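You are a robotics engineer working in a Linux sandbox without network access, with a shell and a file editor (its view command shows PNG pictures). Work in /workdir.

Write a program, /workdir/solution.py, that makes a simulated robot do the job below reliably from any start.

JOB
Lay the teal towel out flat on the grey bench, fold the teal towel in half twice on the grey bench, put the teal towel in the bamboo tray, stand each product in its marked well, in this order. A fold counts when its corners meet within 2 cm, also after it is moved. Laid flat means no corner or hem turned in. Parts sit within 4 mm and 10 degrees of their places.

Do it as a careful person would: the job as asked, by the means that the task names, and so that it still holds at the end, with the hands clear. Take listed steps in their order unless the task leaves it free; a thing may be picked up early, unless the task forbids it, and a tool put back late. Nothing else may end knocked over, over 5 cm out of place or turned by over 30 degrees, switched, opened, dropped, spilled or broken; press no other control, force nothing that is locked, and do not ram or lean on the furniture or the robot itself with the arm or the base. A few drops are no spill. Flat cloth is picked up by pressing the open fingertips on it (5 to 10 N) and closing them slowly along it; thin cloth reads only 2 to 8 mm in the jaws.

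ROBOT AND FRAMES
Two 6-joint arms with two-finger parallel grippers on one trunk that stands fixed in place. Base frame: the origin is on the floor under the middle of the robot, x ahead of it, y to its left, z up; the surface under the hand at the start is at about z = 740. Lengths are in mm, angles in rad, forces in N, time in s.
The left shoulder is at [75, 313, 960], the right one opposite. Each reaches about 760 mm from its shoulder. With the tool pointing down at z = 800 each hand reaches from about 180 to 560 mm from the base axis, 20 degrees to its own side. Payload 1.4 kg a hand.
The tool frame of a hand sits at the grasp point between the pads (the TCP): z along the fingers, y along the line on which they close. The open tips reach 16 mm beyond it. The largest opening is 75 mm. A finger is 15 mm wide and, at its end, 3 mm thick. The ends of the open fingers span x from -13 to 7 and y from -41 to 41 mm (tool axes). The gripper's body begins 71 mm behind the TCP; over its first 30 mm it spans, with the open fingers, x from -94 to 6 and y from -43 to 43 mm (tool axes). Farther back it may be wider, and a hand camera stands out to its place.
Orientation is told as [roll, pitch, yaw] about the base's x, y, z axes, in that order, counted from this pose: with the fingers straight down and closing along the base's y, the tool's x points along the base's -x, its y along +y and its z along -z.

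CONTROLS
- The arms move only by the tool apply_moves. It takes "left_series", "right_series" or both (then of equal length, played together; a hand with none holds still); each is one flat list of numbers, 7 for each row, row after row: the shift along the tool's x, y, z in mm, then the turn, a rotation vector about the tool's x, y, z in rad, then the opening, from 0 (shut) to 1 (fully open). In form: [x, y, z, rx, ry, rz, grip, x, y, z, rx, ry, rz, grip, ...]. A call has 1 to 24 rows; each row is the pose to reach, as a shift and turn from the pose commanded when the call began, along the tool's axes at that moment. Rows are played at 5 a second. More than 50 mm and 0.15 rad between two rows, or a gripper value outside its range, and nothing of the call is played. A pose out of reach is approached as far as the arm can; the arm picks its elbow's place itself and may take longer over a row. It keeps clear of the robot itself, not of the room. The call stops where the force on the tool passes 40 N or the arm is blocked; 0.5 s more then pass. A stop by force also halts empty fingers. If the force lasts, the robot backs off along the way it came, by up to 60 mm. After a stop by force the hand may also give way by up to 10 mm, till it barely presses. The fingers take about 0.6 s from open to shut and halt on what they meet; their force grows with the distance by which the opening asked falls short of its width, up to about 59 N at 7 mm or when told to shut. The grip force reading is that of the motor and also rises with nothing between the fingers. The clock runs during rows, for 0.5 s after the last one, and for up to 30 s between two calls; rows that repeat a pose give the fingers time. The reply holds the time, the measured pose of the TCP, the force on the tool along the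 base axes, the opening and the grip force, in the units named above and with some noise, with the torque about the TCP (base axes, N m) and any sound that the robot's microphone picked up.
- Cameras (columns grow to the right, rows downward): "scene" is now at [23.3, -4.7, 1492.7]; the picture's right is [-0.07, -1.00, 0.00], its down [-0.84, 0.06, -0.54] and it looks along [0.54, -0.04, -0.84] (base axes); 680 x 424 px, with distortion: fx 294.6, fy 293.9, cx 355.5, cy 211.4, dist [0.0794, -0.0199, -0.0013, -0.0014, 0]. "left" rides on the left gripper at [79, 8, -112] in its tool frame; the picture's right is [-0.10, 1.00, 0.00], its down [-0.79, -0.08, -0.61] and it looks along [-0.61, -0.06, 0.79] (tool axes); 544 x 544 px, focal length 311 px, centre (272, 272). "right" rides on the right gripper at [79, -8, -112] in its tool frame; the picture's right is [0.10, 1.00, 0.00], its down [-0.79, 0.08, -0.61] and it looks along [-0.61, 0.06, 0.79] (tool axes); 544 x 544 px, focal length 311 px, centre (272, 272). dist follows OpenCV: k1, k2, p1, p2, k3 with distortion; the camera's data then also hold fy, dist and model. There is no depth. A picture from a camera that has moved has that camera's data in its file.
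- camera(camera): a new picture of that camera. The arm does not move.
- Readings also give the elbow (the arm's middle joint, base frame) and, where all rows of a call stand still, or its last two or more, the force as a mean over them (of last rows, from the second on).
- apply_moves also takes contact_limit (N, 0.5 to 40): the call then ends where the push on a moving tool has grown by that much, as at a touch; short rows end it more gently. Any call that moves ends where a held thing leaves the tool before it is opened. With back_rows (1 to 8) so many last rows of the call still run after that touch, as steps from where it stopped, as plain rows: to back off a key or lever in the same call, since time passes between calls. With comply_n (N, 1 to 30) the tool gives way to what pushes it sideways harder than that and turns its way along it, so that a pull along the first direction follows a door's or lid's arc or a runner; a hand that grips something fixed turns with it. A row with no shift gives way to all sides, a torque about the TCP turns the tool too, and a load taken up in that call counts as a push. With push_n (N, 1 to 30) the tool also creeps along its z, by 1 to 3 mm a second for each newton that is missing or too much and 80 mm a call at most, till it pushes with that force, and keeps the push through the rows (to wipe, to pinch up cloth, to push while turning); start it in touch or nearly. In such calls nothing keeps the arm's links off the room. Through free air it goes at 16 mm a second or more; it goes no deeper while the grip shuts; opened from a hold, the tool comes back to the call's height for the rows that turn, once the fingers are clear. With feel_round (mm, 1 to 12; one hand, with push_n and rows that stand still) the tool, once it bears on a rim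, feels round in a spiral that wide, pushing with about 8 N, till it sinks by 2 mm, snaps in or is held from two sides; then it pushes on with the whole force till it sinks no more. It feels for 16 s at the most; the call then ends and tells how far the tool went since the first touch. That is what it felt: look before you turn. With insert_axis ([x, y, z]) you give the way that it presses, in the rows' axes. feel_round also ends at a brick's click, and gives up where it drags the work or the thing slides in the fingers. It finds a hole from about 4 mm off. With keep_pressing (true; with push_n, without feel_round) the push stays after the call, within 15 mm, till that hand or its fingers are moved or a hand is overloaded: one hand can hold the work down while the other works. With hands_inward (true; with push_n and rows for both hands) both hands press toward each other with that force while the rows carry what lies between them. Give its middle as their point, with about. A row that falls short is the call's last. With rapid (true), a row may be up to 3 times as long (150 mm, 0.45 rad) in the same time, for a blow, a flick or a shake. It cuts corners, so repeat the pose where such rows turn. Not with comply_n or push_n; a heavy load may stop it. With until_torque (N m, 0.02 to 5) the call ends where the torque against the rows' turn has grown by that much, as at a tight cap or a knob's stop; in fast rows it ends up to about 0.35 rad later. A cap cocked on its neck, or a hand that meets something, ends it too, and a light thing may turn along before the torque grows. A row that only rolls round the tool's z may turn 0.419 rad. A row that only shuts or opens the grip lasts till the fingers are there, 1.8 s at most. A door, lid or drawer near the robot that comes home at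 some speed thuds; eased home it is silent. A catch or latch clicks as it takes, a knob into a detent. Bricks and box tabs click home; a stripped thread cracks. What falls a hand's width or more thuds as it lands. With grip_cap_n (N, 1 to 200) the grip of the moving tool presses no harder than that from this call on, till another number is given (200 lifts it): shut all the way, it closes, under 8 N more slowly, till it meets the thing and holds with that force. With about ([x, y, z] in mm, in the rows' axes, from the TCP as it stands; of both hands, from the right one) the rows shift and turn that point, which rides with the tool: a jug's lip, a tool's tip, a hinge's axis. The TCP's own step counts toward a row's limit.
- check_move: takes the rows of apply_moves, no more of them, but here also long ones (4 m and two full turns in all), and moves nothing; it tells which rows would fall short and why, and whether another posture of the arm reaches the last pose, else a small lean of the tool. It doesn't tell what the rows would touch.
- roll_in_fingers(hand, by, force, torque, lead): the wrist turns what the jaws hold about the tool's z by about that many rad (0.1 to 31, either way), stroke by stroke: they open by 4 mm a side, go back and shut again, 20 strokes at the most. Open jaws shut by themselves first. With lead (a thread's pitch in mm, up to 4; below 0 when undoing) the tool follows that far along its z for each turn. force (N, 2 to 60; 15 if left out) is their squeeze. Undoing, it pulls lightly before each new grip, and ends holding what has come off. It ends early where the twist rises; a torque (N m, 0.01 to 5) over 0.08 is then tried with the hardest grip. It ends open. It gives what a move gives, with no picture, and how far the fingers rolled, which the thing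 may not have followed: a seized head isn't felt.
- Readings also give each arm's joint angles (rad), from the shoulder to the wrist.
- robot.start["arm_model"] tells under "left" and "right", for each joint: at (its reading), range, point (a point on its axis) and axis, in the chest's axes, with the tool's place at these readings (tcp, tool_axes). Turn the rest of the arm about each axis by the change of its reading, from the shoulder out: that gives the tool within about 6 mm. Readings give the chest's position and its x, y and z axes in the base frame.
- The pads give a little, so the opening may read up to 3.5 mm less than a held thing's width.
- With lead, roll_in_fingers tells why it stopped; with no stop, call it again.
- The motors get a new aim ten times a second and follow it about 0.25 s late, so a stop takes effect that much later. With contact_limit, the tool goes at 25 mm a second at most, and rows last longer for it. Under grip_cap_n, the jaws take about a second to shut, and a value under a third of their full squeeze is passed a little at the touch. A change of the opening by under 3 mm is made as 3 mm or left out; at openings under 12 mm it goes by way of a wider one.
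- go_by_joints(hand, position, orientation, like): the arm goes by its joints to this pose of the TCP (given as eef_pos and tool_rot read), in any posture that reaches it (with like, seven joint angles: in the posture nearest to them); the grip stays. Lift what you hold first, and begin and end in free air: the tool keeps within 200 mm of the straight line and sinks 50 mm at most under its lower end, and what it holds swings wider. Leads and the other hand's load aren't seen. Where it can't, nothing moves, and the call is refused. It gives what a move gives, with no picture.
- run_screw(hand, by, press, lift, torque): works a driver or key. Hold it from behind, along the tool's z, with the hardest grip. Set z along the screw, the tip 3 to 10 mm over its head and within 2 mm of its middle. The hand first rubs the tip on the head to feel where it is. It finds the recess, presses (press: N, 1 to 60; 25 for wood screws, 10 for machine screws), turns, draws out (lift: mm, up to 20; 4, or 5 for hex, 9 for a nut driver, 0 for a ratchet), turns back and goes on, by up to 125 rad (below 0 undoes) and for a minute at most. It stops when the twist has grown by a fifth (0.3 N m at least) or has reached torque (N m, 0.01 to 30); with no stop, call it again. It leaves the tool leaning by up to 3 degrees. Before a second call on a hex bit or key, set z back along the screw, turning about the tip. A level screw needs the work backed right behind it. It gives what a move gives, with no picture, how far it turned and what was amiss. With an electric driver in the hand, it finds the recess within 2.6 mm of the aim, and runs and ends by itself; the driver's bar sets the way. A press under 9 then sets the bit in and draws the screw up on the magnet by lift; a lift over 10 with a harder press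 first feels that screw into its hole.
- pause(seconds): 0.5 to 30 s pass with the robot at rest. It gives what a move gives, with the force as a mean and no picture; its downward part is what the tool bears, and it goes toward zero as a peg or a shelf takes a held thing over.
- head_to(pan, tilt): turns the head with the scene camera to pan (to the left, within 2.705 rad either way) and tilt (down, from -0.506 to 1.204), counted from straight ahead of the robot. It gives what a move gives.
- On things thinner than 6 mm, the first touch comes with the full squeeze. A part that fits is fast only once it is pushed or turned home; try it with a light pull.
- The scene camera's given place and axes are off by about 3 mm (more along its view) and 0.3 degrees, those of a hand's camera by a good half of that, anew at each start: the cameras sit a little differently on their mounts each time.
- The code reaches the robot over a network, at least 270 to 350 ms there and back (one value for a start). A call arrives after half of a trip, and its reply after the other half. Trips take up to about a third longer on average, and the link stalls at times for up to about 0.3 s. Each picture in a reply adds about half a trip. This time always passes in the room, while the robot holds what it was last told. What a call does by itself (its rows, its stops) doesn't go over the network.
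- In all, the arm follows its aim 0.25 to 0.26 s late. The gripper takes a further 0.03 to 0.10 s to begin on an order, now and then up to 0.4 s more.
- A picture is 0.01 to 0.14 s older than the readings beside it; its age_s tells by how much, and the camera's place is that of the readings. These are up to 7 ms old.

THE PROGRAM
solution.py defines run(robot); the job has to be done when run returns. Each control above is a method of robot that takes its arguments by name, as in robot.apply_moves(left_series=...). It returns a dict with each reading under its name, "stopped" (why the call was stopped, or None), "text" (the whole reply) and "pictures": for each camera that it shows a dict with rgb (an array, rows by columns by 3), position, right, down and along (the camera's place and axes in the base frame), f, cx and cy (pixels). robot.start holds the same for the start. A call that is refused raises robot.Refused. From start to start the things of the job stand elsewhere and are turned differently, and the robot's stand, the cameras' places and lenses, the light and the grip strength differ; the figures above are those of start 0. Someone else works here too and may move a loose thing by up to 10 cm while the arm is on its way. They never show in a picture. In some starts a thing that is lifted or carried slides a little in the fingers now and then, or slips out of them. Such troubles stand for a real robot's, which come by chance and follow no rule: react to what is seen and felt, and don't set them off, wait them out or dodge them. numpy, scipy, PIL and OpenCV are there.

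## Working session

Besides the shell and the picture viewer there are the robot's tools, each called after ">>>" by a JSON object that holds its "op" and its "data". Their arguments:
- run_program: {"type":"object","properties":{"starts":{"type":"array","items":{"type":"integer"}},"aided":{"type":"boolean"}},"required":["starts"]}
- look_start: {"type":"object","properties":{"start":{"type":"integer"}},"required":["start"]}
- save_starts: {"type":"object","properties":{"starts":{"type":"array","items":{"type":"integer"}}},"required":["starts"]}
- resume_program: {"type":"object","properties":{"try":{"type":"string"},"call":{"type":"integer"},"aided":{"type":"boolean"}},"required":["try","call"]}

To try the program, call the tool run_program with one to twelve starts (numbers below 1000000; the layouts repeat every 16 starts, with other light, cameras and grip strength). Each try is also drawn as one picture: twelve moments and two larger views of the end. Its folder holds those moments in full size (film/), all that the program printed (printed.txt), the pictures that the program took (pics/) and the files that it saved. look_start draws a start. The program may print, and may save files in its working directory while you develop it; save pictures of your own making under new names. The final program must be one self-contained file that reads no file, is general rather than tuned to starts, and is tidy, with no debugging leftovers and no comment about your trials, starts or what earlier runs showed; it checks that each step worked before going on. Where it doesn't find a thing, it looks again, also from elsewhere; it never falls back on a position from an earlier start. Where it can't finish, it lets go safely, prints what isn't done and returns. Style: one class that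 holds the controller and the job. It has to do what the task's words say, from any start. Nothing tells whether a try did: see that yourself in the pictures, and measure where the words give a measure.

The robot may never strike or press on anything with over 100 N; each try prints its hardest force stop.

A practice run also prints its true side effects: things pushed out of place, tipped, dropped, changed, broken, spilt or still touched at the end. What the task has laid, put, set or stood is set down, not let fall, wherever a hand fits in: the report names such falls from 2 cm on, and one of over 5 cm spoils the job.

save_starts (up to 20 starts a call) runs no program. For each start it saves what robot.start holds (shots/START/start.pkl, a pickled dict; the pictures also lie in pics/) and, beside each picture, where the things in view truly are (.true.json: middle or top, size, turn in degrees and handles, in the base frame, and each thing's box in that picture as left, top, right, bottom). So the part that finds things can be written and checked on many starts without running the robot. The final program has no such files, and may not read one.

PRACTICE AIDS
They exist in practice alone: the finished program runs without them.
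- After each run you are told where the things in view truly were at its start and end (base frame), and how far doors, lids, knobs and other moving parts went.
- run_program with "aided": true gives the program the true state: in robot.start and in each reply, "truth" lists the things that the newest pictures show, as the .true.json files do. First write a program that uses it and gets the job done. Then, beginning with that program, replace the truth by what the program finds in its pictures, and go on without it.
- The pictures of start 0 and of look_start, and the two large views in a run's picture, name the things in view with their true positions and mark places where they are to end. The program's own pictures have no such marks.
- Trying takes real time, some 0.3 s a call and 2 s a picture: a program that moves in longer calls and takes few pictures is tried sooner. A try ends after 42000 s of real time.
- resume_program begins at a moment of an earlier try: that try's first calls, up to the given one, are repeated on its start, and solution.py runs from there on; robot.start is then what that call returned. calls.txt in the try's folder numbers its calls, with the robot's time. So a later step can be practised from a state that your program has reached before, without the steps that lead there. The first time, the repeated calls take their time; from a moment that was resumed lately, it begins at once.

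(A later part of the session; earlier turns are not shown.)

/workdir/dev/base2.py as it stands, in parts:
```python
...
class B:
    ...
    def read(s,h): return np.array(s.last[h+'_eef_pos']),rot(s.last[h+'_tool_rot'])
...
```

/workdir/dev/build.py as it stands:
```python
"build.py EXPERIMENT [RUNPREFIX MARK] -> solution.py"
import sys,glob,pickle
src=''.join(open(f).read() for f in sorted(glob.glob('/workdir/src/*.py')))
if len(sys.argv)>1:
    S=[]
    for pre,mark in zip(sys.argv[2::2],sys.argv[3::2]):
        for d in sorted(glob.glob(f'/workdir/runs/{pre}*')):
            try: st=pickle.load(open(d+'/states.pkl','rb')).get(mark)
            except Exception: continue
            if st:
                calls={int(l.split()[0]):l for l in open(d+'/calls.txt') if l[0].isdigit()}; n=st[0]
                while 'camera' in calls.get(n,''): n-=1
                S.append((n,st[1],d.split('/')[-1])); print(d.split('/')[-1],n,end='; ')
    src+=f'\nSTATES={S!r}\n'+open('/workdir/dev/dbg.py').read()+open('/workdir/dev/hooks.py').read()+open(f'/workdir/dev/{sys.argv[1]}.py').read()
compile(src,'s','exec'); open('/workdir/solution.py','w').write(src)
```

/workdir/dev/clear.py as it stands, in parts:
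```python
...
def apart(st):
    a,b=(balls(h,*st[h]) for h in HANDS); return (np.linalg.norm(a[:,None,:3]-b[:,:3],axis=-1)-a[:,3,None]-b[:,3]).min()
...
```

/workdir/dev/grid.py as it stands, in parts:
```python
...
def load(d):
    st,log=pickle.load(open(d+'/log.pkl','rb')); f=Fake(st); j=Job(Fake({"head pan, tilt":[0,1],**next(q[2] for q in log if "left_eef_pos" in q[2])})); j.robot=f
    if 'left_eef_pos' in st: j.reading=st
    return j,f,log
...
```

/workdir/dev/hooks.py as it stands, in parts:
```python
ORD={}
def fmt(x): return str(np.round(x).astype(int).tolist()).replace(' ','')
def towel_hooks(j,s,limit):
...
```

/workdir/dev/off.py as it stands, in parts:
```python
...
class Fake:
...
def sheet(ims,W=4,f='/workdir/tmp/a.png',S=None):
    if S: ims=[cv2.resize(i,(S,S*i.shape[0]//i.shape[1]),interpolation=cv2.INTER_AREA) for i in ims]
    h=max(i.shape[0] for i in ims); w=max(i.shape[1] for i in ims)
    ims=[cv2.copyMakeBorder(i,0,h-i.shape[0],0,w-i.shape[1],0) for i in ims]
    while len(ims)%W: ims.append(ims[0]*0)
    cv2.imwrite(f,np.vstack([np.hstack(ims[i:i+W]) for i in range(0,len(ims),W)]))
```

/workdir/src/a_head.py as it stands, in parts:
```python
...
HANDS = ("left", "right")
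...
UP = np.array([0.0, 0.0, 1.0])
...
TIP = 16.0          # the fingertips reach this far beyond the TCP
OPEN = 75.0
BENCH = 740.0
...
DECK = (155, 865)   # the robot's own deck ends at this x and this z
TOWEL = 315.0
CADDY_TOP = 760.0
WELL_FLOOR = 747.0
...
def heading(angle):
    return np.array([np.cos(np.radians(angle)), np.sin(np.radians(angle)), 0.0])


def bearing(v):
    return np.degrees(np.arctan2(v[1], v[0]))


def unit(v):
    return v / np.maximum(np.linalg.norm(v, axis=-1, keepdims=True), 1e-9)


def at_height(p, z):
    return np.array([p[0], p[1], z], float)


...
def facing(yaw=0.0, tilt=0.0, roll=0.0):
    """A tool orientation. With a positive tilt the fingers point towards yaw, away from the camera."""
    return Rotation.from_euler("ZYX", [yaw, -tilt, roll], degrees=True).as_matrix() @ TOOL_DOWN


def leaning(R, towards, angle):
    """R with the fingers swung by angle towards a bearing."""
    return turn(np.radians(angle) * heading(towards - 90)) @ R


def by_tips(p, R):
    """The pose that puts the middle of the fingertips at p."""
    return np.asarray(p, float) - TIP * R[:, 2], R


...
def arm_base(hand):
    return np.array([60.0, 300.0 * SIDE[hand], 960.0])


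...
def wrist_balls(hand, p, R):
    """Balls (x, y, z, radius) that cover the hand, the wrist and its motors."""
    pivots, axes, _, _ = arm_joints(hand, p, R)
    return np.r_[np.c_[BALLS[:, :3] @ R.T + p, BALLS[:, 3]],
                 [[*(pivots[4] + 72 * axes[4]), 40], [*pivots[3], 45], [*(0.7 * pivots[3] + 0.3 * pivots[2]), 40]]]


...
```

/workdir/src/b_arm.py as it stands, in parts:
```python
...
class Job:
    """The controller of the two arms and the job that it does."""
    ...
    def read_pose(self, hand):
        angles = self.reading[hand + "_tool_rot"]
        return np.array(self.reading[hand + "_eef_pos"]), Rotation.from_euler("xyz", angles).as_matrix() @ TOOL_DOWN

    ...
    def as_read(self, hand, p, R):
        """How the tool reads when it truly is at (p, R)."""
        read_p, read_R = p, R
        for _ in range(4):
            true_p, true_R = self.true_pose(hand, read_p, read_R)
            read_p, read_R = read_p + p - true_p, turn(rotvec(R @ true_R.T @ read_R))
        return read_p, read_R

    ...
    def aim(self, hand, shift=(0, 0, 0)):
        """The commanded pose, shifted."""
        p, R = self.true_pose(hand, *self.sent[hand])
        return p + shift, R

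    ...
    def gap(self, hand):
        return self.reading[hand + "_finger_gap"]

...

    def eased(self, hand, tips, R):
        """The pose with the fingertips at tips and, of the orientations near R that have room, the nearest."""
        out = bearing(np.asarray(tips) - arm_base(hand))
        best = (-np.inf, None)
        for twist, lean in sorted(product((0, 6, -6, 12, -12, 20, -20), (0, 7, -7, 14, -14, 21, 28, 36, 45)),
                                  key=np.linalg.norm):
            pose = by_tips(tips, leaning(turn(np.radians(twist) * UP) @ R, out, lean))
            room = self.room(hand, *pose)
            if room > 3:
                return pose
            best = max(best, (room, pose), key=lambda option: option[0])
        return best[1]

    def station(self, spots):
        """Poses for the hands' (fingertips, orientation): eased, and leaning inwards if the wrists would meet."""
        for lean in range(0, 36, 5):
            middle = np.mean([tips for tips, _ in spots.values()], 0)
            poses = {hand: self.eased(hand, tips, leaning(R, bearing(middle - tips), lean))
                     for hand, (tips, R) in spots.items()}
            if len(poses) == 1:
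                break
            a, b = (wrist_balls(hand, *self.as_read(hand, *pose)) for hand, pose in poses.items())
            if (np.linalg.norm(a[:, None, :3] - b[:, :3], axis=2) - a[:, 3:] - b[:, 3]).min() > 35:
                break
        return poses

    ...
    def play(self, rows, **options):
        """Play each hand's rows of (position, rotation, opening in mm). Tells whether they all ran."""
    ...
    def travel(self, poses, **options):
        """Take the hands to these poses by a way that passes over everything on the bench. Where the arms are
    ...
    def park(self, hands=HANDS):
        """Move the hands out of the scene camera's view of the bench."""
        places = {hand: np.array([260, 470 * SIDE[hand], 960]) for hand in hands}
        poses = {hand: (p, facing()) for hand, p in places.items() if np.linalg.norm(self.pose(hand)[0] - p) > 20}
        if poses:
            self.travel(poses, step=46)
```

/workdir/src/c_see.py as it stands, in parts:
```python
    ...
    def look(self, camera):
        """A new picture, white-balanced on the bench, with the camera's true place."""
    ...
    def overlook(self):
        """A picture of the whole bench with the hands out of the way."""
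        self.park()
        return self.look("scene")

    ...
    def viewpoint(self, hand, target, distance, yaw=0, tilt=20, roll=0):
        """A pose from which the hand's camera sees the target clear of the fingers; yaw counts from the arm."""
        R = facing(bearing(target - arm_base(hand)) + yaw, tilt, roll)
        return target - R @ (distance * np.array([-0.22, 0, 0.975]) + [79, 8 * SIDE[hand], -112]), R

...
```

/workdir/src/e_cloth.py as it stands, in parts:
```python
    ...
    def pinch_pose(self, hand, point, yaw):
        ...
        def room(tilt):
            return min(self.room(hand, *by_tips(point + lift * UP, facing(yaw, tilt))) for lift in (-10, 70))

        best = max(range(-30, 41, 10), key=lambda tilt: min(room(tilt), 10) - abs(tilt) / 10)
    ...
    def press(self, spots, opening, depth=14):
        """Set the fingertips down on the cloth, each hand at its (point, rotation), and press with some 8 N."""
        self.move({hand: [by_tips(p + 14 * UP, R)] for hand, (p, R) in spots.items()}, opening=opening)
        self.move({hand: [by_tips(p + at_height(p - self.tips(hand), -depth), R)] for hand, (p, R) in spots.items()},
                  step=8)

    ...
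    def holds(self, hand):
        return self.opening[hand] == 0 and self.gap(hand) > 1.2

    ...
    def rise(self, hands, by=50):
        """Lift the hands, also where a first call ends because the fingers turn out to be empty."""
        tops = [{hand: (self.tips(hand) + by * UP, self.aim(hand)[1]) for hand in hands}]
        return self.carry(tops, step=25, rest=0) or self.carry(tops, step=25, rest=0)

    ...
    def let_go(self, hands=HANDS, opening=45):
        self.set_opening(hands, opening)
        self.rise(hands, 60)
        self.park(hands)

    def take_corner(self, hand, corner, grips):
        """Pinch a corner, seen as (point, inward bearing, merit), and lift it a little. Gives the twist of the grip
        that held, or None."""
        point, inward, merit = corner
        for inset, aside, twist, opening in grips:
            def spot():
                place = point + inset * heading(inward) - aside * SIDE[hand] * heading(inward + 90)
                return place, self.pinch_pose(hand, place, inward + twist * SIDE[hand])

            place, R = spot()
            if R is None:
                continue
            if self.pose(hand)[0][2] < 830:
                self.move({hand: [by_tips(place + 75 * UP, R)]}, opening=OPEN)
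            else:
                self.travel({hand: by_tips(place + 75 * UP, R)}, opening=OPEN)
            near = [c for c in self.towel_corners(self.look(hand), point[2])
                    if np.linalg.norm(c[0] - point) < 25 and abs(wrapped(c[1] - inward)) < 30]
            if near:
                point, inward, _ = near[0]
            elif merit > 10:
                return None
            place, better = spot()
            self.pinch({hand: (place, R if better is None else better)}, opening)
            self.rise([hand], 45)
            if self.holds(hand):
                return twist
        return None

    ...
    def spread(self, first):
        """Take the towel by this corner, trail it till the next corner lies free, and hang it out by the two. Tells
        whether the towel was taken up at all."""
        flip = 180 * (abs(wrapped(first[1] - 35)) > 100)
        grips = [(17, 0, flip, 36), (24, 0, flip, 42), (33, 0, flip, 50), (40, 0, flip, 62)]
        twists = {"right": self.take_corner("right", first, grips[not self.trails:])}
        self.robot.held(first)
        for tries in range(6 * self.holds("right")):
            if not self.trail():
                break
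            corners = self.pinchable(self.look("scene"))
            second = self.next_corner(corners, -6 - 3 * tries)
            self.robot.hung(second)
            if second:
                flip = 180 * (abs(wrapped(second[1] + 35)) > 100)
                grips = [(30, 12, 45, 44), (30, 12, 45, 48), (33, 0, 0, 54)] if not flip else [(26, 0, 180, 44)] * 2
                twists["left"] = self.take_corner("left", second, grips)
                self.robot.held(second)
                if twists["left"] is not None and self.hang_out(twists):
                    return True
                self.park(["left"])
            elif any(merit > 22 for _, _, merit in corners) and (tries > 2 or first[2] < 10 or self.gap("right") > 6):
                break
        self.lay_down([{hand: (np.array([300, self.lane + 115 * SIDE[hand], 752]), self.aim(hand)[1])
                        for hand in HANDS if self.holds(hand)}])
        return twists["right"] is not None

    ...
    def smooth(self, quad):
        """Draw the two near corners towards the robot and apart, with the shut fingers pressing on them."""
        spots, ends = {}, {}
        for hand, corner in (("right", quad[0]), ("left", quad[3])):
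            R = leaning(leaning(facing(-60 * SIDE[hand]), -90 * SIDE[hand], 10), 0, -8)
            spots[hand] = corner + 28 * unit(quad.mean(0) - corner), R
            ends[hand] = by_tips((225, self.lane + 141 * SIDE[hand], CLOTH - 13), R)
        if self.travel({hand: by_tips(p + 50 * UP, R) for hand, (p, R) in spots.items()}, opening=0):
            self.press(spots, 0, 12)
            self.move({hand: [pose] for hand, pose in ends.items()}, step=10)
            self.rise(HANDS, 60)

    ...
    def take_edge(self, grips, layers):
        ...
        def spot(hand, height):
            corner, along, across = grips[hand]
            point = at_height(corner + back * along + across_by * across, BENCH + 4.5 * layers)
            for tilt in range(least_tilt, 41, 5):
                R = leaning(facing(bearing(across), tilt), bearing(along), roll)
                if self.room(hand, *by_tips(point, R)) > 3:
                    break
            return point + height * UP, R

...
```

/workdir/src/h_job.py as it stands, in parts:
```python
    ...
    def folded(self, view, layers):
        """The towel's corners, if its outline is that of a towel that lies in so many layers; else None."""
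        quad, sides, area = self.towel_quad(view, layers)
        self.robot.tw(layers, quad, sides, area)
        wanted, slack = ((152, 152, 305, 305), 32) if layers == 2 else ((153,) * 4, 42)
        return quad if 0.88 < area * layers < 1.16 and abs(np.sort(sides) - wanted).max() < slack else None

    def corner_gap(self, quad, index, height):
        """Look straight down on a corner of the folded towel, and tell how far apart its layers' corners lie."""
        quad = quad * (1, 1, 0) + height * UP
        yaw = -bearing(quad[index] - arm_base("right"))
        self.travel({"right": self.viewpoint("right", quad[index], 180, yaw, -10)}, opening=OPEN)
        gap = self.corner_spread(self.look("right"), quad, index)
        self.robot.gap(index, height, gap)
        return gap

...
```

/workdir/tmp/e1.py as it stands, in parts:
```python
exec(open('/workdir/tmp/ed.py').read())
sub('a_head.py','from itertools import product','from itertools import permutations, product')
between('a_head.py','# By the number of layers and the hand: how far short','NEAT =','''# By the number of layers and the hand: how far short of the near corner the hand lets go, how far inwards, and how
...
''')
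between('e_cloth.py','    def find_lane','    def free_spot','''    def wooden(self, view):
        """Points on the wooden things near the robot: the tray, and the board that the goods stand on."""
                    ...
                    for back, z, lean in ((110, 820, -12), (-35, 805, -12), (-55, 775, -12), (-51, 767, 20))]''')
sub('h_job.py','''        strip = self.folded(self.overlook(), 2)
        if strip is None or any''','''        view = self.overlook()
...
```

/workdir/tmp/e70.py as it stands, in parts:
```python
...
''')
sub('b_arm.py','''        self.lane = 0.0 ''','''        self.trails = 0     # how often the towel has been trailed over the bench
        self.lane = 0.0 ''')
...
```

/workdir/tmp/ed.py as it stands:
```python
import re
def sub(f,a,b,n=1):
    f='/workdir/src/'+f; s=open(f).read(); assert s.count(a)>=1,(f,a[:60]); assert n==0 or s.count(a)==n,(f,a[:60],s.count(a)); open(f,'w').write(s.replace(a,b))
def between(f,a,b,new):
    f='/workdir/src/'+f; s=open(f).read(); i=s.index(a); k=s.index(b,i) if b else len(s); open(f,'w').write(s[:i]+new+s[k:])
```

```bash
cd /workdir && python3 - <<'E'
import pickle
st,log=pickle.load(open('runs/076_start182/log.pkl','rb'))
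last=None
for n,k,r,s,w,i in log:
    for t in r.get('truth',[]):
        if t['name']=='teal towel' and 'corner_gap' in w: print(i,{a:b for a,b in t.items() if a!='box'})
E
ls runs/076_start182; cat runs/076_start182/*.txt | grep -v "^[0-9]" | head -30 | cut -c1-250
```

```text
63 {'name': 'teal towel', 'centre': [365.0, -60.0, 747.0], 'corners': [[281.0, -208.0, 750.0], [437.0, -221.0, 743.0], [446.0, 95.0, 764.0], [305.0, 106.0, 746.0]], 'top_z': 766.0, 'own_corners': [[281.0, -208.0, 750.0], [292.0, -217.0, 766.0], [293.0, 88.0, 755.0], [305.0, 106.0, 746.0]], 'lies_open': 0.53}
64 {'name': 'teal towel', 'centre': [365.0, -60.0, 747.0], 'corners': [[281.0, -208.0, 750.0], [437.0, -221.0, 743.0], [446.0, 95.0, 764.0], [305.0, 106.0, 746.0]], 'top_z': 766.0, 'own_corners': [[281.0, -208.0, 750.0], [292.0, -217.0, 766.0], [293.0, 88.0, 755.0], [305.0, 106.0, 746.0]], 'lies_open': 0.53}
65 {'name': 'teal towel', 'centre': [365.0, -60.0, 747.0], 'corners': [[281.0, -208.0, 750.0], [437.0, -221.0, 743.0], [446.0, 95.0, 764.0], [305.0, 106.0, 746.0]], 'top_z': 766.0, 'own_corners': [[281.0, -208.0, 750.0], [292.0, -217.0, 766.0], [293.0, 88.0, 755.0], [305.0, 106.0, 746.0]], 'lies_open': 0.53}
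66 {'name': 'teal towel', 'centre': [365.0, -60.0, 747.0], 'corners': [[281.0, -208.0, 750.0], [437.0, -221.0, 743.0], [446.0, 95.0, 764.0], [305.0, 106.0, 746.0]], 'top_z': 766.0, 'own_corners': [[281.0, -208.0, 750.0], [292.0, -217.0, 766.0], [293.0, 88.0, 755.0], [305.0, 106.0, 746.0]], 'lies_open': 0.53}
96 {'name': 'teal towel', 'centre': [352.0, -100.0, 752.0], 'corners': [[273.0, -176.0, 743.0], [425.0, -187.0, 745.0], [440.0, -30.0, 758.0], [281.0, -20.0, 758.0]], 'top_z': 777.0, 'own_corners': [[291.0, -19.0, 746.0], [281.0, -23.0, 750.0], [281.0, -20.0, 758.0], [290.0, -31.0, 766.0]], 'lies_open': 0.27}
97 {'name': 'teal towel', 'centre': [352.0, -100.0, 752.0], 'corners': [[273.0, -176.0, 743.0], [425.0, -187.0, 745.0], [440.0, -30.0, 758.0], [281.0, -20.0, 758.0]], 'top_z': 777.0, 'own_corners': [[291.0, -19.0, 746.0], [281.0, -23.0, 750.0], [281.0, -20.0, 758.0], [290.0, -31.0, 766.0]], 'lies_open': 0.27}
119 {'name': 'teal towel', 'centre': [407.0, -375.0, 758.0], 'corners': [[305.0, -334.0, 748.0], [360.0, -474.0, 761.0], [504.0, -428.0, 756.0], [451.0, -276.0, 761.0]], 'top_z': 781.0, 'own_corners': [[452.0, -282.0, 751.0], [445.0, -277.0, 754.0], [451.0, -276.0, 761.0], [450.0, -291.0, 767.0]], 'lies_open': 0.27}
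120 {'name': 'teal towel', 'centre': [407.0, -375.0, 758.0], 'corners': [[305.0, -334.0, 748.0], [360.0, -474.0, 761.0], [504.0, -428.0, 756.0], [451.0, -276.0, 761.0]], 'top_z': 781.0, 'own_corners': [[452.0, -282.0, 751.0], [445.0, -277.0, 754.0], [451.0, -276.0, 761.0], [450.0, -291.0, 767.0]], 'lies_open': 0.27}
calls.txt
film
film.png
log.pkl
out.txt
pics
printed.txt
solution.py
states.pkl
==== MARK cal 11 22.1 27
FLAT 0.337 [144. 140. 221. 143.] [[407.0, -98.0], [284.0, -25.0]]
HOLD right 20 20 4.6
HANG 22 [ 26. 159. 324. 279.] (array([267.8,  45.9, 744. ]), np.float64(-32.46047552527041), np.float64(21.838624711063936))
HOLD left 28 22 4.2
FLAT 0.91 [294. 308. 292. 278.] [[246.0, -191.0], [245.0, 86.0]]
FLAT 0.978 [307. 308. 312. 300.] [[220.0, -202.0], [211.0, 98.0]]
W left [290.9 102.  744. ] None [ 80. -22.  72.] [20.  5.]
W right [ 287.3 -205.9  744. ] None [83. 16. 74.] [18.  0.]
W left [291.7 102.  744. ] None [ 59. -24.  41.] [20.  5.]
W right [ 287.2 -204.9  744. ] None [50. 12. 43.] [18.  0.]
W left [297. 103. 744.] None [ 31. -28.  14.] [20.  5.]
W right [ 277.7 -212.7  744. ] None [35. 17. 11.] [18.  0.]
TW 2 [[284.0, -207.0, 748.0], [435.0, -220.0, 748.0], [458.0, 93.0, 748.0], [307.0, 103.0, 748.0]] [151. 314. 151. 310.] 0.51 [[281.0, -208.0, 750.0], [292.0, -217.0, 766.0], [293.0, 88.0, 755.0], [305.0, 106.0, 746.0]]
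==== MARK tw62 62 144.9 339
PEEK f1 right 64 23.43608329051593
PEEK f1 right 66 15.88238017426859
TW 2 [[214.0, -182.0, 748.0], [526.0, -195.0, 748.0], [528.0, -51.0, 748.0], [224.0, -30.0, 748.0]] [312. 144. 304. 152.] 0.492 [[222.0, -28.0, 750.0], [214.0, -38.0, 764.0], [512.0, -36.0, 755.0], [529.0, -48.0, 746.0]]
==== MARK tw73 73 173.1 377
W left [279.5 -22.2 748. ] None [ 88. -43.  74.] [29. 44.]
W right [ 271.7 -168.4  748. ] None [88. 20. 75.] [26. 35.]
W left [283.2 -20.1 748. ] None [ 43. -31.  44.] [29. 44.]
W right [ 270.  -166.2  748. ] None [53. 31. 45.] [26. 35.]
W left [278.9 -18.3 748. ] None [ 35. -33.  20.] [29. 44.]
W right [ 269.8 -168.6  748. ] None [38. 43. 20.] [26. 35.]
TW 2 [[276.0, -174.0, 748.0], [424.0, -186.0, 748.0], [445.0, -34.0, 748.0], [286.0, -23.0, 748.0]] [148. 153. 159. 151.] 0.256 [[291.0, -19.0, 746.0], [281.0, -23.0, 750.0], [281.0, -20.0, 758.0], [290.0, -31.0, 766.0]]
==== MARK tw94 94 215.6 509
TW 4 [[275.0, -173.0, 752.0], [421.0, -185.0, 752.0], [443.0, -34.0, 752.0], [284.0, -23.0, 752.0]] [147. 153. 159. 151.] 0.253 [[291.0, -19.0, 746.0], [281.0, -23.0, 750.0], [281.0, -20.0, 758.0], [290.0, -31.0, 766.0]]
==== MARK tw95 95 215.6 510
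PEEK f2 right 97 13.209844813622906
```

```bash
cd /workdir && for n in 175 176 178 183; do echo == $n; grep -n "HANG\|HOLD" runs/076_start$n/out.txt | cut -c1-200; grep -B1 "other arm" runs/076_start$n/out.txt | grep tips | cut -c1-160 | head -8; done
```

```text
== 175
28:HOLD right 20 18 3.8
31:HANG 22 [ 25. 158. 331. 278.] (array([251. ,  39.9, 744. ]), np.float64(-34.05941737757253), np.float64(22.835023507665397))
38:HOLD left 28 23 3.8
225:HOLD right 132 31 5.3
229:HANG 135 [111.  96. 138. 120.] None
233:HANG 138 [114. 110. 103.  78.] None
237:HANG 141 [143. 306. 256.  82.] None
241:HANG 144 [145. 291. 221. 112.] (array([512.4, -90.7, 744. ]), np.float64(173.17623702450126), np.float64(26.710976884159727))
256:HOLD left 156 27 4.3
275:HOLD right 168 16 4.3
279:HANG 171 [267.   7.   9. 199.] (array([404.3,  40.3, 744. ]), np.float64(-64.60662256167254), np.float64(29.512114955960868))
292:HOLD left 183 30 4.1
350:HOLD right 221 30 3.6
354:HANG 224 [247. 160. 236.  27.] (array([489.1, -94.5, 744. ]), np.float64(158.63801727492364), np.float64(28.0))
377:HOLD left 242 28 4.3
396:HOLD right 254 16 4.1
423:HOLD right 272 27 1.7
147 385.6 press/pinch/take_corner l tips [497.1 -92.3 779.9] err [-4.5  0.  22. ] [ 0.1  0.1 -0.8] F [3.7, -4.9, -1.9] gap 43.9
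148 386.6 press/pinch/take_corner l tips [496.6 -92.6 779.6] err [-9.5 -0.3 49.6] [ 0.1  0.1 -0.8] F [-0.7, 0.6, 0.5] gap 43.9
225 620.6 carry/travel/take_corner l tips [454.1 -56.8 890.7] err [-10.6  28.2  71.8] [0.2 0.7 0.4] F [2.2, -2.6, 0.4] gap 74.9
227 624.1 carry/travel/take_corner l tips [462.7 -80.4 904. ] err [-2.3  4.7 84.9] [-0.4 -0.2  0.4] F [-8.0, 9.0, -3.2] gap 74.9
229 627.7 carry/travel/take_corner l tips [449.9 -76.7 894.3] err [-15.    8.3  75.3] [-0.  -0.2 -0.2] F [-5.3, 6.2, -2.4] gap 74.9
232 631.2 press/pinch/take_corner l tips [428.7 -68.2 889.7] err [-38.1  25.5 131.7] [-0.1 -0.1 -0.6] F [0.3, 0.0, -0.6] gap 43.9
== 176
28:HOLD right 20 20 4.9
31:HANG 22 [ 24. 162. 326. 285.] (array([267.4,  49.2, 744. ]), np.float64(-33.86746686675321), np.float64(20.979890555449977))
41:HOLD left 30 21 4.6
140:HOLD right 83 29 2.7
144:HANG 86 [227.  32. 281. 199.] (array([ 550.7, -155. ,  744. ]), np.float64(129.4201265027774), np.float64(15.637526013536046))
151:HOLD left 92 16 4.2
170:HOLD right 104 29 4.2
174:HANG 107 [146. 235.  26. 190.] None
178:HANG 110 [153. 242.  21. 249.] None
182:HANG 113 [161. 240.  25. 243.] (array([ 538.4, -148.4,  744. ]), np.float64(155.8727906004363), np.float64(18.432553965799023))
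202:HOLD left 124 18 0.0
207:HANG 128 [179. 249.  20. 256.] (array([535.2, -94.6, 744. ]), np.float64(167.06696919814493), np.float64(0.473844874852809))
214:HOLD left 134 0 3.0
386:HOLD right 237 32 3.4
390:HANG 240 [141. 240. 249.  40.] (array([534. , -31.3, 744. ]), np.float64(180.57293861730292), np.float64(14.902846441492756))
397:HOLD left 246 15 4.6
114 337.2 carry/travel/take_corner l tips [485.3 -74.3 887.8] err [-29.1  63.3  69. ] [-1.   1.8  2.2] F [1.1, -2.2, 0.6] gap 74.9
115 338.3 shift/travel/take_corner l tips [485.4 -74.2 887.6] err [ 30.1 -14.9 -25.2] [ 0. -0. -0.] F [-0.1, 0.0, 0.0] gap 74.9
116 339.4 carry/travel/take_corner l tips [486.6 -74.6 890.6] err [-27.9  63.   71.8] [-1.1  1.7  2.3] F [-5.7, 6.1, -2.2] gap 74.9
117 340.6 shift/travel/take_corner l tips [486.4 -75.1 890.9] err [ 29.8 -15.5 -24.7] [-0.  -0.1 -0.1] F [0.8, -0.5, -1.1] gap 74.9
118 341.7 carry/travel/take_corner l tips [486.5 -75.1 891. ] err [-28.   62.5  72.2] [-1.1  1.6  2.2] F [-0.2, -0.2, -1.1] gap 74.9
119 342.8 shift/travel/take_corner l tips [486.5 -75.  891.5] err [ 30.  -14.9 -24.5] [ 0. -0. -0.] F [0.1, 0.3, -0.7] gap 74.9
121 345.1 press/pinch/take_corner l tips [ 510.2 -123.9  808.1] err [-10.3  25.5  50.1] [-0.8  0.4  0.9] F [-6.5, 7.5, -0.4] gap 44.1
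122 346.1 press/pinch/take_corner l tips [ 510.3 -124.   808.7] err [-20.5  50.9  78.7] [-0.9  0.4  0.8] F [-1.3, 1.7, -0.8] gap 44.1
== 178
28:HOLD right 20 17 3.5
31:HANG 22 [ 27. 146. 307. 276.] (array([275.7,  64.8, 744. ]), np.float64(-37.10730689455014), np.float64(22.502883739536315))
38:HOLD left 28 23 3.9
227:HOLD right 140 21 4.3
231:HANG 143 [293. 246. 122.  89.] (array([ 599.6, -139.5,  744. ]), np.float64(155.3520795361345), np.float64(29.637471766146337))
232:HOLD right 143 30 3.9
236:HANG 146 [213. 226.  99.  61.] None
240:HANG 149 [201. 212. 110. 112.] None
244:HANG 152 [249. 262.  96. 102.] None
248:HANG 155 [260. 234. 129. 135.] (array([504.8,  -5.2, 744. ]), np.float64(-109.04241714762509), np.float64(8.585400930341624))
255:HOLD left 161 9 4.3
274:HOLD right 173 21 4.3
278:HANG 176 [ 20. 244. 305. 273.] None
282:HANG 179 [ 28. 195. 320. 216.] None
286:HANG 182 [ 18. 266. 235. 276.] (array([440.4,   6. , 744. ]), np.float64(-69.27684666246829), np.float64(5.087348583628147))
293:HOLD left 188 5 9.0
308:HOLD right 196 19 74.9
323:HOLD right 206 2 3.1
327:HANG 209 [194.  17.  54.  39.] (array([524.1, -71.7, 744. ]), np.float64(171.4543600265103), np.float64(6.385274995012974))
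344:HOLD left 221 6 0.0
349:HANG 225 [182.  29. 112.  62.] (array([ 524. , -189.1,  744. ]), np.float64(154.72694095221698), np.float64(4.156908681227416))
350:HOLD right 225 4 2.3
354:HANG 228 [182.  18. 120.  81.] (array([493.8, -49.7, 744. ]), np.float64(-102.43869680625045), np.float64(2.4319035654532293))
361:HOLD left 234 2 6.6
381:HOLD right 247 31 5.1
385:HANG 250 [215. 269.  24. 234.] None
389:HANG 253 [254. 174.  16. 194.] None
393:HANG 256 [266. 206.  21. 209.] None
397:HANG 259 [196. 175.  15. 203.] None
401:HANG 262 [240. 205.  18. 207.] None
405:HANG 265 [233. 195.  23. 196.] (array([ 502.1, -105.9,  744. ]), np.float64(144.77991649203034), np.float64(-2.8406919991123836))
418:HOLD left 277 -3 3.1
212 581.2 press/pinch/take_corner l tips [504.3 -73.5 772.7] err [ 2.4  2.5 15.1] [ 0.   2.5 -1.3] F [3.5, -3.9, 0.0] gap 44.1
213 582.4 press/pinch/take_corner l tips [504.1 -73.4 772.5] err [ 4.1  4.9 42.9] [ 0.   2.5 -1.3] F [2.0, -2.4, -0.1] gap 44.1
218 591.4 press/pinch/take_corner l tips [501.3 -74.9 814.5] err [-5.9  4.6 56.6] [ 0.4  0.4 -4.9] F [1.2, -0.8, -0.8] gap 44.1
219 592.5 press/pinch/take_corner l tips [501.3 -74.9 814.5] err [-11.9   8.4  84.6] [ 0.4  0.4 -4.9] F [0.5, -0.8, -1.0] gap 44.1
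== 183
28:HOLD right 20 20 3.9
31:HANG 22 [ 24. 160. 330. 282.] (array([261.4,  42.4, 744. ]), np.float64(-35.642861888112634), np.float64(30.882411532681797))
38:HOLD left 28 31 3.9
344:HOLD right 204 32 5.4
348:HANG 207 [299. 293. 120. 110.] None
352:HANG 210 [312. 312. 138.  91.] None
356:HANG 213 [261. 255.  65. 110.] None
360:HANG 216 [256. 270. 124.  96.] (array([526.5, -97. , 744. ]), np.float64(181.31852135076494), np.float64(19.5))
364:HOLD left 218 20 74.7
369:HANG 222 [157. 312. 137. 118.] (array([431.6,  -5.8, 744. ]), np.float64(-82.5377296314722), np.float64(9.493991982430053))
376:HOLD left 228 9 3.9
395:HOLD right 240 21 4.5
399:HANG 243 [285. 294.  20. 263.] None
403:HANG 246 [297. 288.  17. 245.] (array([395.8,  52.8, 744. ]), np.float64(-64.20182307198817), np.float64(26.001635819296606))
410:HOLD left 252 26 4.2
217 562.9 carry/travel/take_corner l tips [503.8 -94.6 824.9] err [3.3 3.  5.9] [-0.3 -0.3  0.3] F [-5.9, 6.6, 1.2] gap 74.7
```

```bash
cd /workdir && cat > tmp/oc.py <<'E'
exec(open('/workdir/dev/off.py').read())
for d in sorted(glob.glob('/workdir/runs/076*')):
    st,log=pickle.load(open(d+'/log.pkl','rb')); j=Job(Fake(st)); o=[]; ok=[]
    for n,k,r,s,w,i in log:
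        if n!='apply_moves': continue
        j.reading=r
        a,b=(wrist_balls(h,*j.read_pose(h)) for h in HANDS)
        c=(np.linalg.norm(a[:,None,:3]-b[:,:3],axis=2)-a[:,3:]-b[:,3]).min()
        if 'other arm' in r['text']: o.append((i,int(c)))
        elif 'take_corner' in w and c<60: ok.append((i,int(c)))
    print(d[-3:],o,'ok',ok)
E
python3 tmp/oc.py | cut -c1-400; python3 - <<'E'
import pickle,glob
import numpy as np
for d in sorted(glob.glob('/workdir/runs/076*')):
    st,log=pickle.load(open(d+'/log.pkl','rb')); g=[]
    for n,k,r,s,w,i in log:
        if n=='apply_moves':
            for h in('left','right'):
                if h+'_series' in k and k[h+'_series'][-1]==0 and r[h+'_finger_gap']<2.0: g.append(r[h+'_finger_gap'])
    print(d[-3:],sorted(set(g)))
E
```

```text
174 [] ok [(186, 34), (188, 35), (189, 36), (190, 37), (191, 34), (219, 40), (221, 35), (222, 33), (223, 34), (224, 41), (230, 25), (232, 40), (233, 47), (234, 48), (235, 30)]
175 [(147, -16), (148, -16), (225, 43), (227, 27), (229, 27), (232, 38)] ok [(145, -5), (149, -16), (150, -6), (151, -1), (153, -12), (154, -17), (155, -16), (156, -13), (228, 54), (230, 57), (233, -1), (234, -1), (235, -1), (236, 0), (237, 4), (239, -4), (240, -8), (241, -9), (242, 3)]
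176 [(114, 13), (115, 13), (116, 13), (117, 13), (118, 13), (119, 13), (121, -14), (122, -14)] ok [(87, 27), (89, 25), (90, 26), (91, 25), (92, 16), (123, -15), (124, -3), (129, 57), (131, 36), (132, 35), (133, 35), (134, 39), (241, 59), (243, 25), (244, 23), (245, 22), (246, 30)]
177 [] ok [(139, 8), (141, -2), (142, 3), (143, 2), (144, -3), (179, 50), (181, 44), (182, 40), (183, 37), (184, 35)]
178 [(212, -15), (213, -15), (218, -18), (219, -18)] ok [(183, 53), (185, 33), (186, 29), (187, 25), (188, 36), (210, 12), (214, -16), (215, -10), (216, -18), (220, -17), (221, 1), (229, 14), (231, 25), (232, 29), (233, 28), (234, 12), (266, 21), (268, 6), (269, 8), (270, 9), (271, 14), (272, 17), (274, 5), (275, 8), (276, 5), (277, 9)]
179 [] ok [(274, 43), (276, 39), (277, 39), (278, 38), (279, 46), (296, 28), (305, 33), (307, 42), (308, 46), (309, 45), (310, 41)]
180 [] ok [(185, 50), (186, 42), (187, 39), (188, 50)]
181 [] ok [(206, 35), (212, 55), (214, 42), (215, 45), (216, 43), (217, 40)]
182 [] ok [(139, 56), (141, 12), (142, 12), (143, 11), (144, 16)]
183 [(217, -12)] ok []
184 [] ok [(142, 29), (144, 19), (145, 17), (146, 19), (147, 25), (271, 53), (272, 53)]
185 [] ok [(172, 22), (174, 9), (175, 11), (176, 10), (177, 3)]
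174 [0.0, 1.4, 1.8]
175 [0.0, 1.0, 1.2, 1.7]
176 [0.0]
177 [0.0]
178 [0.0]
179 [0.0, 0.4, 0.8]
180 [0.0]
181 [0.0]
182 [0.0]
183 [0.0]
184 [0.0, 1.2, 1.3, 1.5, 1.8]
185 [0.0]
```

```bash
cd /workdir && python3 - <<'E'
exec(open('/workdir/tmp/ed.py').read())
sub('b_arm.py','''            if len(poses) == 1:
                break
            a, b = (wrist_balls(hand, *self.as_read(hand, *pose)) for hand, pose in poses.items())
            if (np.linalg.norm(a[:, None, :3] - b[:, :3], axis=2) - a[:, 3:] - b[:, 3]).min() > 35:
                break
''','''            if len(poses) == 1 or self.apart(poses) > 35:
                break
''')
sub('b_arm.py','''    def eased(self, hand''','''    def apart(self, poses):
        """How far the wrists keep from each other with the hands at these poses, or else where they are."""
        a, b = (wrist_balls(hand, *self.as_read(hand, *poses.get(hand, self.aim(hand)))) for hand in HANDS)
        return (np.linalg.norm(a[:, None, :3] - b[:, :3], axis=2) - a[:, 3:] - b[:, 3]).min()

    def eased(self, hand''')
sub('e_cloth.py','''            return min(self.room(hand, *by_tips(point + lift * UP, facing(yaw, tilt))) for lift in (-10, 70))
''','''            poses = [by_tips(point + lift * UP, facing(yaw, tilt)) for lift in (-10, 70)]
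            return min(min(self.room(hand, *pose), self.apart({hand: pose}) / 2) for pose in poses)
''')
sub('e_cloth.py','self.gap(hand) > 1.2','self.gap(hand) > 0.5')
sub('e_cloth.py','''            else:
                self.travel({hand: by_tips(place + 75 * UP, R)}, opening=OPEN)
''','''            elif not self.travel({hand: by_tips(place + 75 * UP, R)}, opening=OPEN):
                return None
''')
sub('e_cloth.py','''                self.park(["left"])
''','''                self.let_go(["left"])
''')
sub('e_cloth.py','ends[hand] = by_tips((225,','ends[hand] = by_tips((232,')
sub('e_cloth.py','''            point = at_height(corner + back * along + across_by * across, BENCH + 4.5 * layers)
''','''            point = at_height(corner + back * along + across_by * across, BENCH + 4.5 * layers)
            point[0] = max(point[0], NEAREST)
''')
sub('a_head.py','''TOWEL = 315.0
''','''NEAREST = 243.0     # the least x at which the fingers can pinch
TOWEL = 315.0
''')
sub('h_job.py','''        yaw = -bearing(quad[index] - arm_base("right"))
        self.travel({"right": self.viewpoint("right", quad[index], 180, yaw, -10)}, opening=OPEN)
''','''        out = bearing(quad[index] - arm_base("right"))
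        poses = [self.viewpoint("right", quad[index], 180, yaw - out, -10) for yaw in (0, -45, 90, 45, -90)]
        self.travel({"right": max(poses, key=lambda pose: min(self.room("right", *pose), 6))}, opening=OPEN)
''')
E
cat > dev/x25.py <<'E'
def order(s):
    c=np.array(s.truth['teal towel']['own_corners']); a=c[:,2].argmin(); d=max(((a+1)%4,(a-1)%4),key=lambda i:c[i,2]); b=(2*a-d)%4; ORD['o']=[a,b,(a+2)%4,d]
def main(j,s):
    towel_hooks(j,s,9999)
    q=j.folded(j.overlook(),4); order(s)
    out,side=unit(q[3]-q[2]),unit(q[3]-q[0]); F=np.array([out,side,UP]).T
    def show(tag,cam='right'):
        j.look(cam); c=np.array(s.truth['teal towel']['own_corners'])[ORD['o']]
        ORD.setdefault('A',c[0]); print(tag,fmt(((c[0]-ORD['A'])@F)[:2]),fmt(((c[1:]-c[0])@F)),end='|'); return c
    for k in range(2):
        j.corner_gap(q,3,BENCH+17); c=show('\nS')
        P=c@F; edge=P[:3,0].max(); top=P[3]; goal=(P[:3,:2].max(0)+P[:3,:2].min(0))/2
        need=goal-top[:2]; d=np.clip(np.degrees(np.arctan2(need[1],need[0])),-30,30); way=heading(bearing(out)-d*np.sign(np.cross(side,out)[2]))
        opening=62; delta=np.clip(need[0],0,24)
        if delta<4: break
        pin=at_height(F@[edge-5,min(P[:,1].min(),P[:,1].max()-8)-14,0],BENCH+10)
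        def pose(gap,dz):
            R=leaning(facing(bearing(way)-90),bearing(way),-np.degrees(np.arctan2(ROLL,gap)))
            return by_tips(pin-gap/2*way+(ROLL/2+dz)*UP,R)
        p,R=pose(opening,0); mid=p+TIP*R[:,2]
        j.travel({'right':pose(opening,45)},opening=opening)
        j.press({'right':(mid,R)},opening,DEPTH); show('press')
        off=j.aim('right')[0]-p
        gaps=np.arange(opening-3.2,opening-delta-4,-3.2)
        j.play({'right':[(pose(g,0)[0]+off,pose(g,0)[1],g) for g in [*gaps,gaps[-1]]]}); show('closed%d'%(opening-j.gap('right')))
        j.rise(['right'],50); show('up')
ROLL=-7; DEPTH=12
E
python3 - <<'E'
exec(open('/workdir/dev/off.py').read())
# which sign lowers the leading finger?
way=heading(180)
for a in (10,-10):
    R=leaning(facing(bearing(way)-90),bearing(way),a); y=R[:,1]*np.sign(R[:,1]@way); print(a,y)
E
grep -n "MARK tw9\|MARK tw1[0-3]\|PEEK" runs/076_start{178,181,183}/out.txt
```

```text
10 [-0.98  0.    0.17]
-10 [-0.98  0.   -0.17]
runs/076_start178/out.txt:108:PEEK f1 right 64 20.402205763103165
runs/076_start178/out.txt:111:PEEK f1 right 66 3.2015621187164243
runs/076_start178/out.txt:161:==== MARK tw94 94 215.6 523
runs/076_start178/out.txt:164:==== MARK tw95 95 215.6 525
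runs/076_start178/out.txt:167:PEEK f2 right 97 29.231831964486933
runs/076_start178/out.txt:179:==== MARK tw104 104 243.2 576
runs/076_start178/out.txt:182:PEEK f2 right 106 19.1637678967368
runs/076_start178/out.txt:186:==== MARK tw108 108 253.8 585
runs/076_start178/out.txt:195:==== MARK tw115 115 271.5 620
runs/076_start178/out.txt:209:==== MARK tw127 127 302.7 709
runs/076_start178/out.txt:212:PEEK tray right 129 19.557607215607945
runs/076_start181/out.txt:177:==== MARK tw102 102 248.1 561
runs/076_start181/out.txt:180:PEEK f1 right 104 10.920164833920778
runs/076_start181/out.txt:183:PEEK f1 right 106 3.3541019662496847
runs/076_start181/out.txt:192:==== MARK tw113 113 276.9 602
runs/076_start181/out.txt:235:==== MARK tw135 135 321.8 731
runs/076_start181/out.txt:238:==== MARK tw136 136 321.8 732
runs/076_start181/out.txt:241:PEEK f2 right 138 44.03691633164157
runs/076_start181/out.txt:256:PEEK f2 right 147 35.55980877338909
runs/076_start181/out.txt:271:PEEK f2 right 156 32.8709598277872
runs/076_start183/out.txt:210:==== MARK tw116 116 300.5 654
runs/076_start183/out.txt:213:PEEK f1 right 118 19.00657780874821
runs/076_start183/out.txt:216:PEEK f1 right 120 4.123105625617661
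runs/076_start183/out.txt:225:==== MARK tw127 127 328.4 693
runs/076_start183/out.txt:275:PEEK f2 right 152 25.46075411294803
runs/076_start183/out.txt:290:PEEK f2 right 161 15.008331019803634
runs/076_start183/out.txt:332:PEEK tray right 195 22.85278976405288
```

```bash
cd /workdir && sed -i 's/^ROLL=-7/ROLL=7/' dev/x25.py && python3 dev/build.py x25 076_start178 tw95 076_start181 tw136 && echo OK
```

```text
076_start178 93; 076_start181 134; OK
```

>>> {"op": "resume_program", "data": {"try": "076_start178", "call": 93, "aided": true}}

```text
start 178: the program ran to its end; ended at 257 s after 23 calls; force stops 0; side effects: none; picture: runs/077_start178/film.png
truly, at the start (base frame, mm): teal towel middle [404.0, 1.0, 758.0], its own corners [[280.0, -23.0, 743.0], [403.0, -98.0, 743.0], [526.0, -28.0, 743.0], [370.0, 110.0, 743.0]], 35% lying open; grey bench top [600.0, -55.0, 740.0], turned -90.0 degrees; facial tray top [349.0, -353.0, 745.0], turned -75.0 degrees; facial caddy middle [654.0, 155.0, 750.0], turned 75.0 degrees; small cleanser bottle middle [466.0, 233.0, 792.0], turned -92.0 degrees; small toner bottle middle [464.0, 165.0, 788.0], turned -92.0 degrees; small serum bottle middle [467.0, 301.0, 781.0], turned -92.0 degrees; small mask jar middle [396.0, 167.0, 769.0], turned -92.0 degrees; small cream jar middle [400.0, 303.0, 768.0], turned -92.0 degrees; small eye gel vial middle [398.0, 235.0, 776.0], turned -92.0 degrees; goods board middle [432.0, 234.0, 744.0], turned -92.0 degrees; bamboo tray middle [349.0, -353.0, 751.0], turned -75.0 degrees
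truly, at the end (base frame, mm): teal towel middle [347.0, -80.0, 751.0], its own corners [[282.0, -3.0, 743.0], [275.0, 0.0, 750.0], [276.0, 2.0, 761.0], [297.0, -1.0, 761.0]], 28% lying open; grey bench top [600.0, -55.0, 740.0], turned -90.0 degrees; facial caddy middle [654.0, 155.0, 750.0], turned 75.0 degrees; small cleanser bottle middle [466.0, 233.0, 792.0], turned -92.0 degrees; small toner bottle middle [464.0, 165.0, 788.0], turned -92.0 degrees; small serum bottle middle [467.0, 301.0, 781.0], turned -92.0 degrees; small mask jar middle [396.0, 167.0, 769.0], turned -92.0 degrees; small cream jar middle [400.0, 303.0, 768.0], turned -92.0 degrees; small eye gel vial middle [398.0, 235.0, 776.0], turned -92.0 degrees; goods board middle [432.0, 234.0, 744.0], turned -92.0 degrees; bamboo tray middle [349.0, -353.0, 751.0], turned -75.0 degrees
 [[5,2],[0,2],[-21,-4]] 27 m29|
S [0,0] [[5,2,7],[0,2,23],[-21,-5,18]]|press [0,0] [[6,2,6],[2,1,21],[-21,-5,17]]|closed25 [-10,-4] [[8,0,6],[7,-1,21],[-12,-2,17]]|up [-1,-2] [[6,2,6],[7,5,16],[-15,3,17]]| [[6,2],[7,5],[-15,3]] 22 m23|
S [-1,-2] [[6,2,6],[7,5,16],[-15,3,17]]|press [-1,-2] [[6,2,6],[8,4,16],[-15,3,17]]|closed19 [-10,-4] [[8,0,7],[13,4,14],[-10,4,21]]|up [11,-3] [[7,2,7],[7,4,18],[-14,4,18]]|
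```

>>> {"op": "resume_program", "data": {"try": "076_start181", "call": 134, "aided": true}}

```text
start 181: the program ran to its end; ended at 363 s after 23 calls; force stops 0; side effects: none; picture: runs/078_start181/film.png
truly, at the start (base frame, mm): teal towel middle [404.0, 1.0, 758.0], its own corners [[280.0, -23.0, 743.0], [403.0, -98.0, 743.0], [526.0, -28.0, 743.0], [370.0, 110.0, 743.0]], 35% lying open; grey bench top [600.0, -55.0, 740.0], turned -90.0 degrees; facial tray top [400.0, -438.0, 745.0], turned -100.0 degrees; facial caddy middle [677.0, 196.0, 750.0], turned 147.0 degrees; small cleanser bottle middle [485.0, 214.0, 792.0], turned -98.0 degrees; small toner bottle middle [476.0, 147.0, 788.0], turned -98.0 degrees; small serum bottle middle [495.0, 282.0, 781.0], turned -98.0 degrees; small mask jar middle [408.0, 157.0, 769.0], turned -98.0 degrees; small cream jar middle [427.0, 291.0, 768.0], turned -98.0 degrees; small eye gel vial middle [418.0, 224.0, 776.0], turned -98.0 degrees; goods board middle [452.0, 219.0, 744.0], turned -98.0 degrees; bamboo tray middle [400.0, -438.0, 751.0], turned -100.0 degrees
truly, at the end (base frame, mm): teal towel middle [330.0, -120.0, 752.0], its own corners [[255.0, -48.0, 743.0], [245.0, -48.0, 752.0], [260.0, -43.0, 761.0], [277.0, -41.0, 760.0]], 27% lying open; grey bench top [600.0, -55.0, 740.0], turned -90.0 degrees; facial caddy middle [677.0, 196.0, 750.0], turned 147.0 degrees; small cleanser bottle middle [485.0, 214.0, 792.0], turned -98.0 degrees; small toner bottle middle [476.0, 147.0, 788.0], turned -98.0 degrees; small serum bottle middle [495.0, 282.0, 781.0], turned -98.0 degrees; small mask jar middle [408.0, 157.0, 769.0], turned -98.0 degrees; small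 cream jar middle [427.0, 291.0, 768.0], turned -98.0 degrees; small eye gel vial middle [418.0, 224.0, 776.0], turned -98.0 degrees; goods board middle [452.0, 219.0, 744.0], turned -98.0 degrees; bamboo tray middle [400.0, -438.0, 751.0], turned -100.0 degrees
 [[7,1],[-13,3],[-31,6]] 39 m44|
S [0,0] [[7,1,10],[-13,2,13],[-31,5,18]]|press [0,0] [[7,0,7],[-14,3,12],[-35,4,21]]|closed26 [-12,0] [[8,-1,7],[1,-6,38],[-13,-4,34]]|up [9,-4] [[11,-2,9],[-5,4,12],[-23,7,17]]| [[11,-3],[-5,4],[-23,8]] 35 m40|
S [9,-4] [[11,-2,9],[-5,4,12],[-23,7,17]]|press [9,-4] [[11,-2,5],[-7,4,12],[-26,7,16]]|closed26 [-1,-3] [[10,-5,4],[0,-9,37],[-10,-3,27]]|up [20,-11] [[10,-1,9],[-4,6,18],[-21,9,17]]|
```

```bash
cd /workdir && ls runs/078_start181/pics runs/078_start181/film && cat runs/078_start181/out.txt | cut -c1-200 | head -40 && python3 - <<'E'
exec(open('/workdir/dev/off.py').read())
ims=[]
for r in('078_start181','077_start178'):
    f=sorted(glob.glob(f'/workdir/runs/{r}/pics/*right.png'))
    ims+=[cv2.imread(x) for x in f[-9:][:5] if 1][:5]
sheet(ims,5,S=380)
E
```

```text
runs/078_start181/film:
00_0s.png
01_21s.png
02_56s.png
03_82s.png
04_101s.png
05_119s.png
06_153s.png
07_188s.png
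08_227s.png
09_271s.png
10_322s.png
11_363s.png

runs/078_start181/pics:
168_scene.json
168_scene.png
170_right.json
170_right.png
171_right.json
171_right.png
175_right.json
175_right.png
178_right.json
178_right.png
180_right.json
180_right.png
182_right.json
182_right.png
183_right.json
183_right.png
187_right.json
187_right.png
190_right.json
190_right.png
192_right.json
192_right.png
RESUME 076_start181 0.5000000000000568 ['stopped', 'text', 'clock', 'left_eef_pos', 'left_tool_rot', 'left_contact_force', 'left_mean force', 'left_wrist_torque']
135 cam scene look/overlook/_run_code [[277, -39, 743], [270, -37, 753], [290, -38, 756], [309, -38, 761]] 779.0 0.27
TW 4 [[252.0, -192.0, 752.0], [400.0, -218.0, 752.0], [440.0, -71.0, 752.0], [269.0, -43.0, 752.0]] [150. 152. 173. 150.] 0.265 [[277.0, -39.0, 743.0], [270.0, -37.0, 753.0], [290.0, -38.0, 756.0], [3
==== MARK tw135 135 321.8 1
136 327.1 carry/travel/corner_gap r tips [315.3 -34.4 800. ] err [-0.4  0.3  3.1] [ 0.1 -0.1  0.3] F [0.7, 0.0, 1.1] gap 75.2
137 cam right look/corner_gap/_run_code [[277, -39, 743], [270, -37, 753], [290, -38, 756], [309, -38, 761]] 779.0 0.27
PEEK f2 right 137 44.05961870012041
138 cam right look/show/_run_code [[277, -39, 743], [270, -37, 753], [290, -38, 756], [309, -38, 761]] 779.0 0.27
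139 333.0 carry/travel r tips [301.  -71.5 800.9] err [-0.7  1.2  2.4] [ 0.6  0.1 -0.2] F [0.1, 0.5, 1.1] gap 62.0
140 334.3 press/_run_code r tips [300.7 -72.2 769.1] err [-1.   0.5  1.6] [ 0.6  0.2 -0.2] F [1.5, 2.4, 1.6] gap 62.0
141 336.2 press/_run_code r tips [301.  -71.6 753. ] err [-1.8  1.9 11.5] [0.5 0.3 0. ] F [-1.7, -1.5, 7.9] gap 62.0
142 cam right look/show/_run_code [[277, -39, 743], [270, -38, 750], [291, -38, 755], [312, -39, 764]] 779.0 0.27
143 339.5 _run_code/_run_module_as_main r tips [301.2 -69.6 753.1] err [10.5  3.3 11.4] [ 0.1 -2.5  0.4] F [0.9, 1.3, 6.5] gap 36.0
144 cam right look/show/_run_code [[289, -40, 742], [281, -40, 749], [287, -46, 780], [301, -45, 776]] 780.0 0.25
145 341.5 carry/rise r tips [299.5 -71.3 802.1] err [-1.8 -1.6 -1. ] [-0.  -0.1  0.2] F [0.2, 0.2, -3.2] gap 35.6
146 cam right look/show/_run_code [[267, -42, 743], [256, -43, 752], [273, -39, 755], [291, -38, 760]] 778.0 0.27
147 346.8 carry/travel/corner_gap r tips [313.5 -33.8 799.3] err [-2.2  1.   2.4] [ 0.1 -0.1  0.6] F [1.4, 2.0, 0.1] gap 74.8
148 cam right look/corner_gap/_run_code [[267, -42, 743], [256, -43, 752], [273, -39, 755], [291, -38, 760]] 778.0 0.27
PEEK f2 right 148 39.73977856002723
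149 cam right look/show/_run_code [[267, -42, 743], [256, -43, 752], [273, -39, 755], [291, -38, 760]] 778.0 0.27
150 353.5 carry/travel r tips [287.2 -68.6 800.6] err [-1.6  1.4  2.1] [0.5 0.2 0.1] F [0.9, 1.5, 3.4] gap 61.6
151 354.8 press/_run_code r tips [288.2 -67.4 769.3] err [-0.6  2.5  1.8] [ 0.7 -0.   0.1] F [-0.4, 0.0, 0.2] gap 61.6
152 356.6 press/_run_code r tips [288.5 -68.1 752.5] err [-0.9  4.4 11. ] [ 0.8 -0.1  0.1] F [-1.6, -0.1, 7.7] gap 61.6
153 cam right look/show/_run_code [[267, -42, 743], [256, -43, 748], [275, -39, 755], [294, -38, 759]] 777.0 0.27
154 359.9 _run_code/_run_module_as_main r tips [289.7 -67.1 752.4] err [12.3  6.1 10.7] [ 1.1 -3.1  0.3] F [1.9, 0.7, 5.5] gap 35.6
155 cam right look/show/_run_code [[278, -42, 743], [267, -46, 747], [276, -51, 780], [287, -46, 770]] 781.0 0.25
156 362.0 carry/rise r tips [288.3 -69.1 801.3] err [-1.5 -2.  -1.2] [-0.2 -0.4  0.1] F [-3.0, -1.6, -3.7] gap 35.6
157 cam right look/show/_run_code [[255, -48, 743], [245, -48, 752], [260, -43, 761], [277, -41, 760]] 776.0 0.27
```

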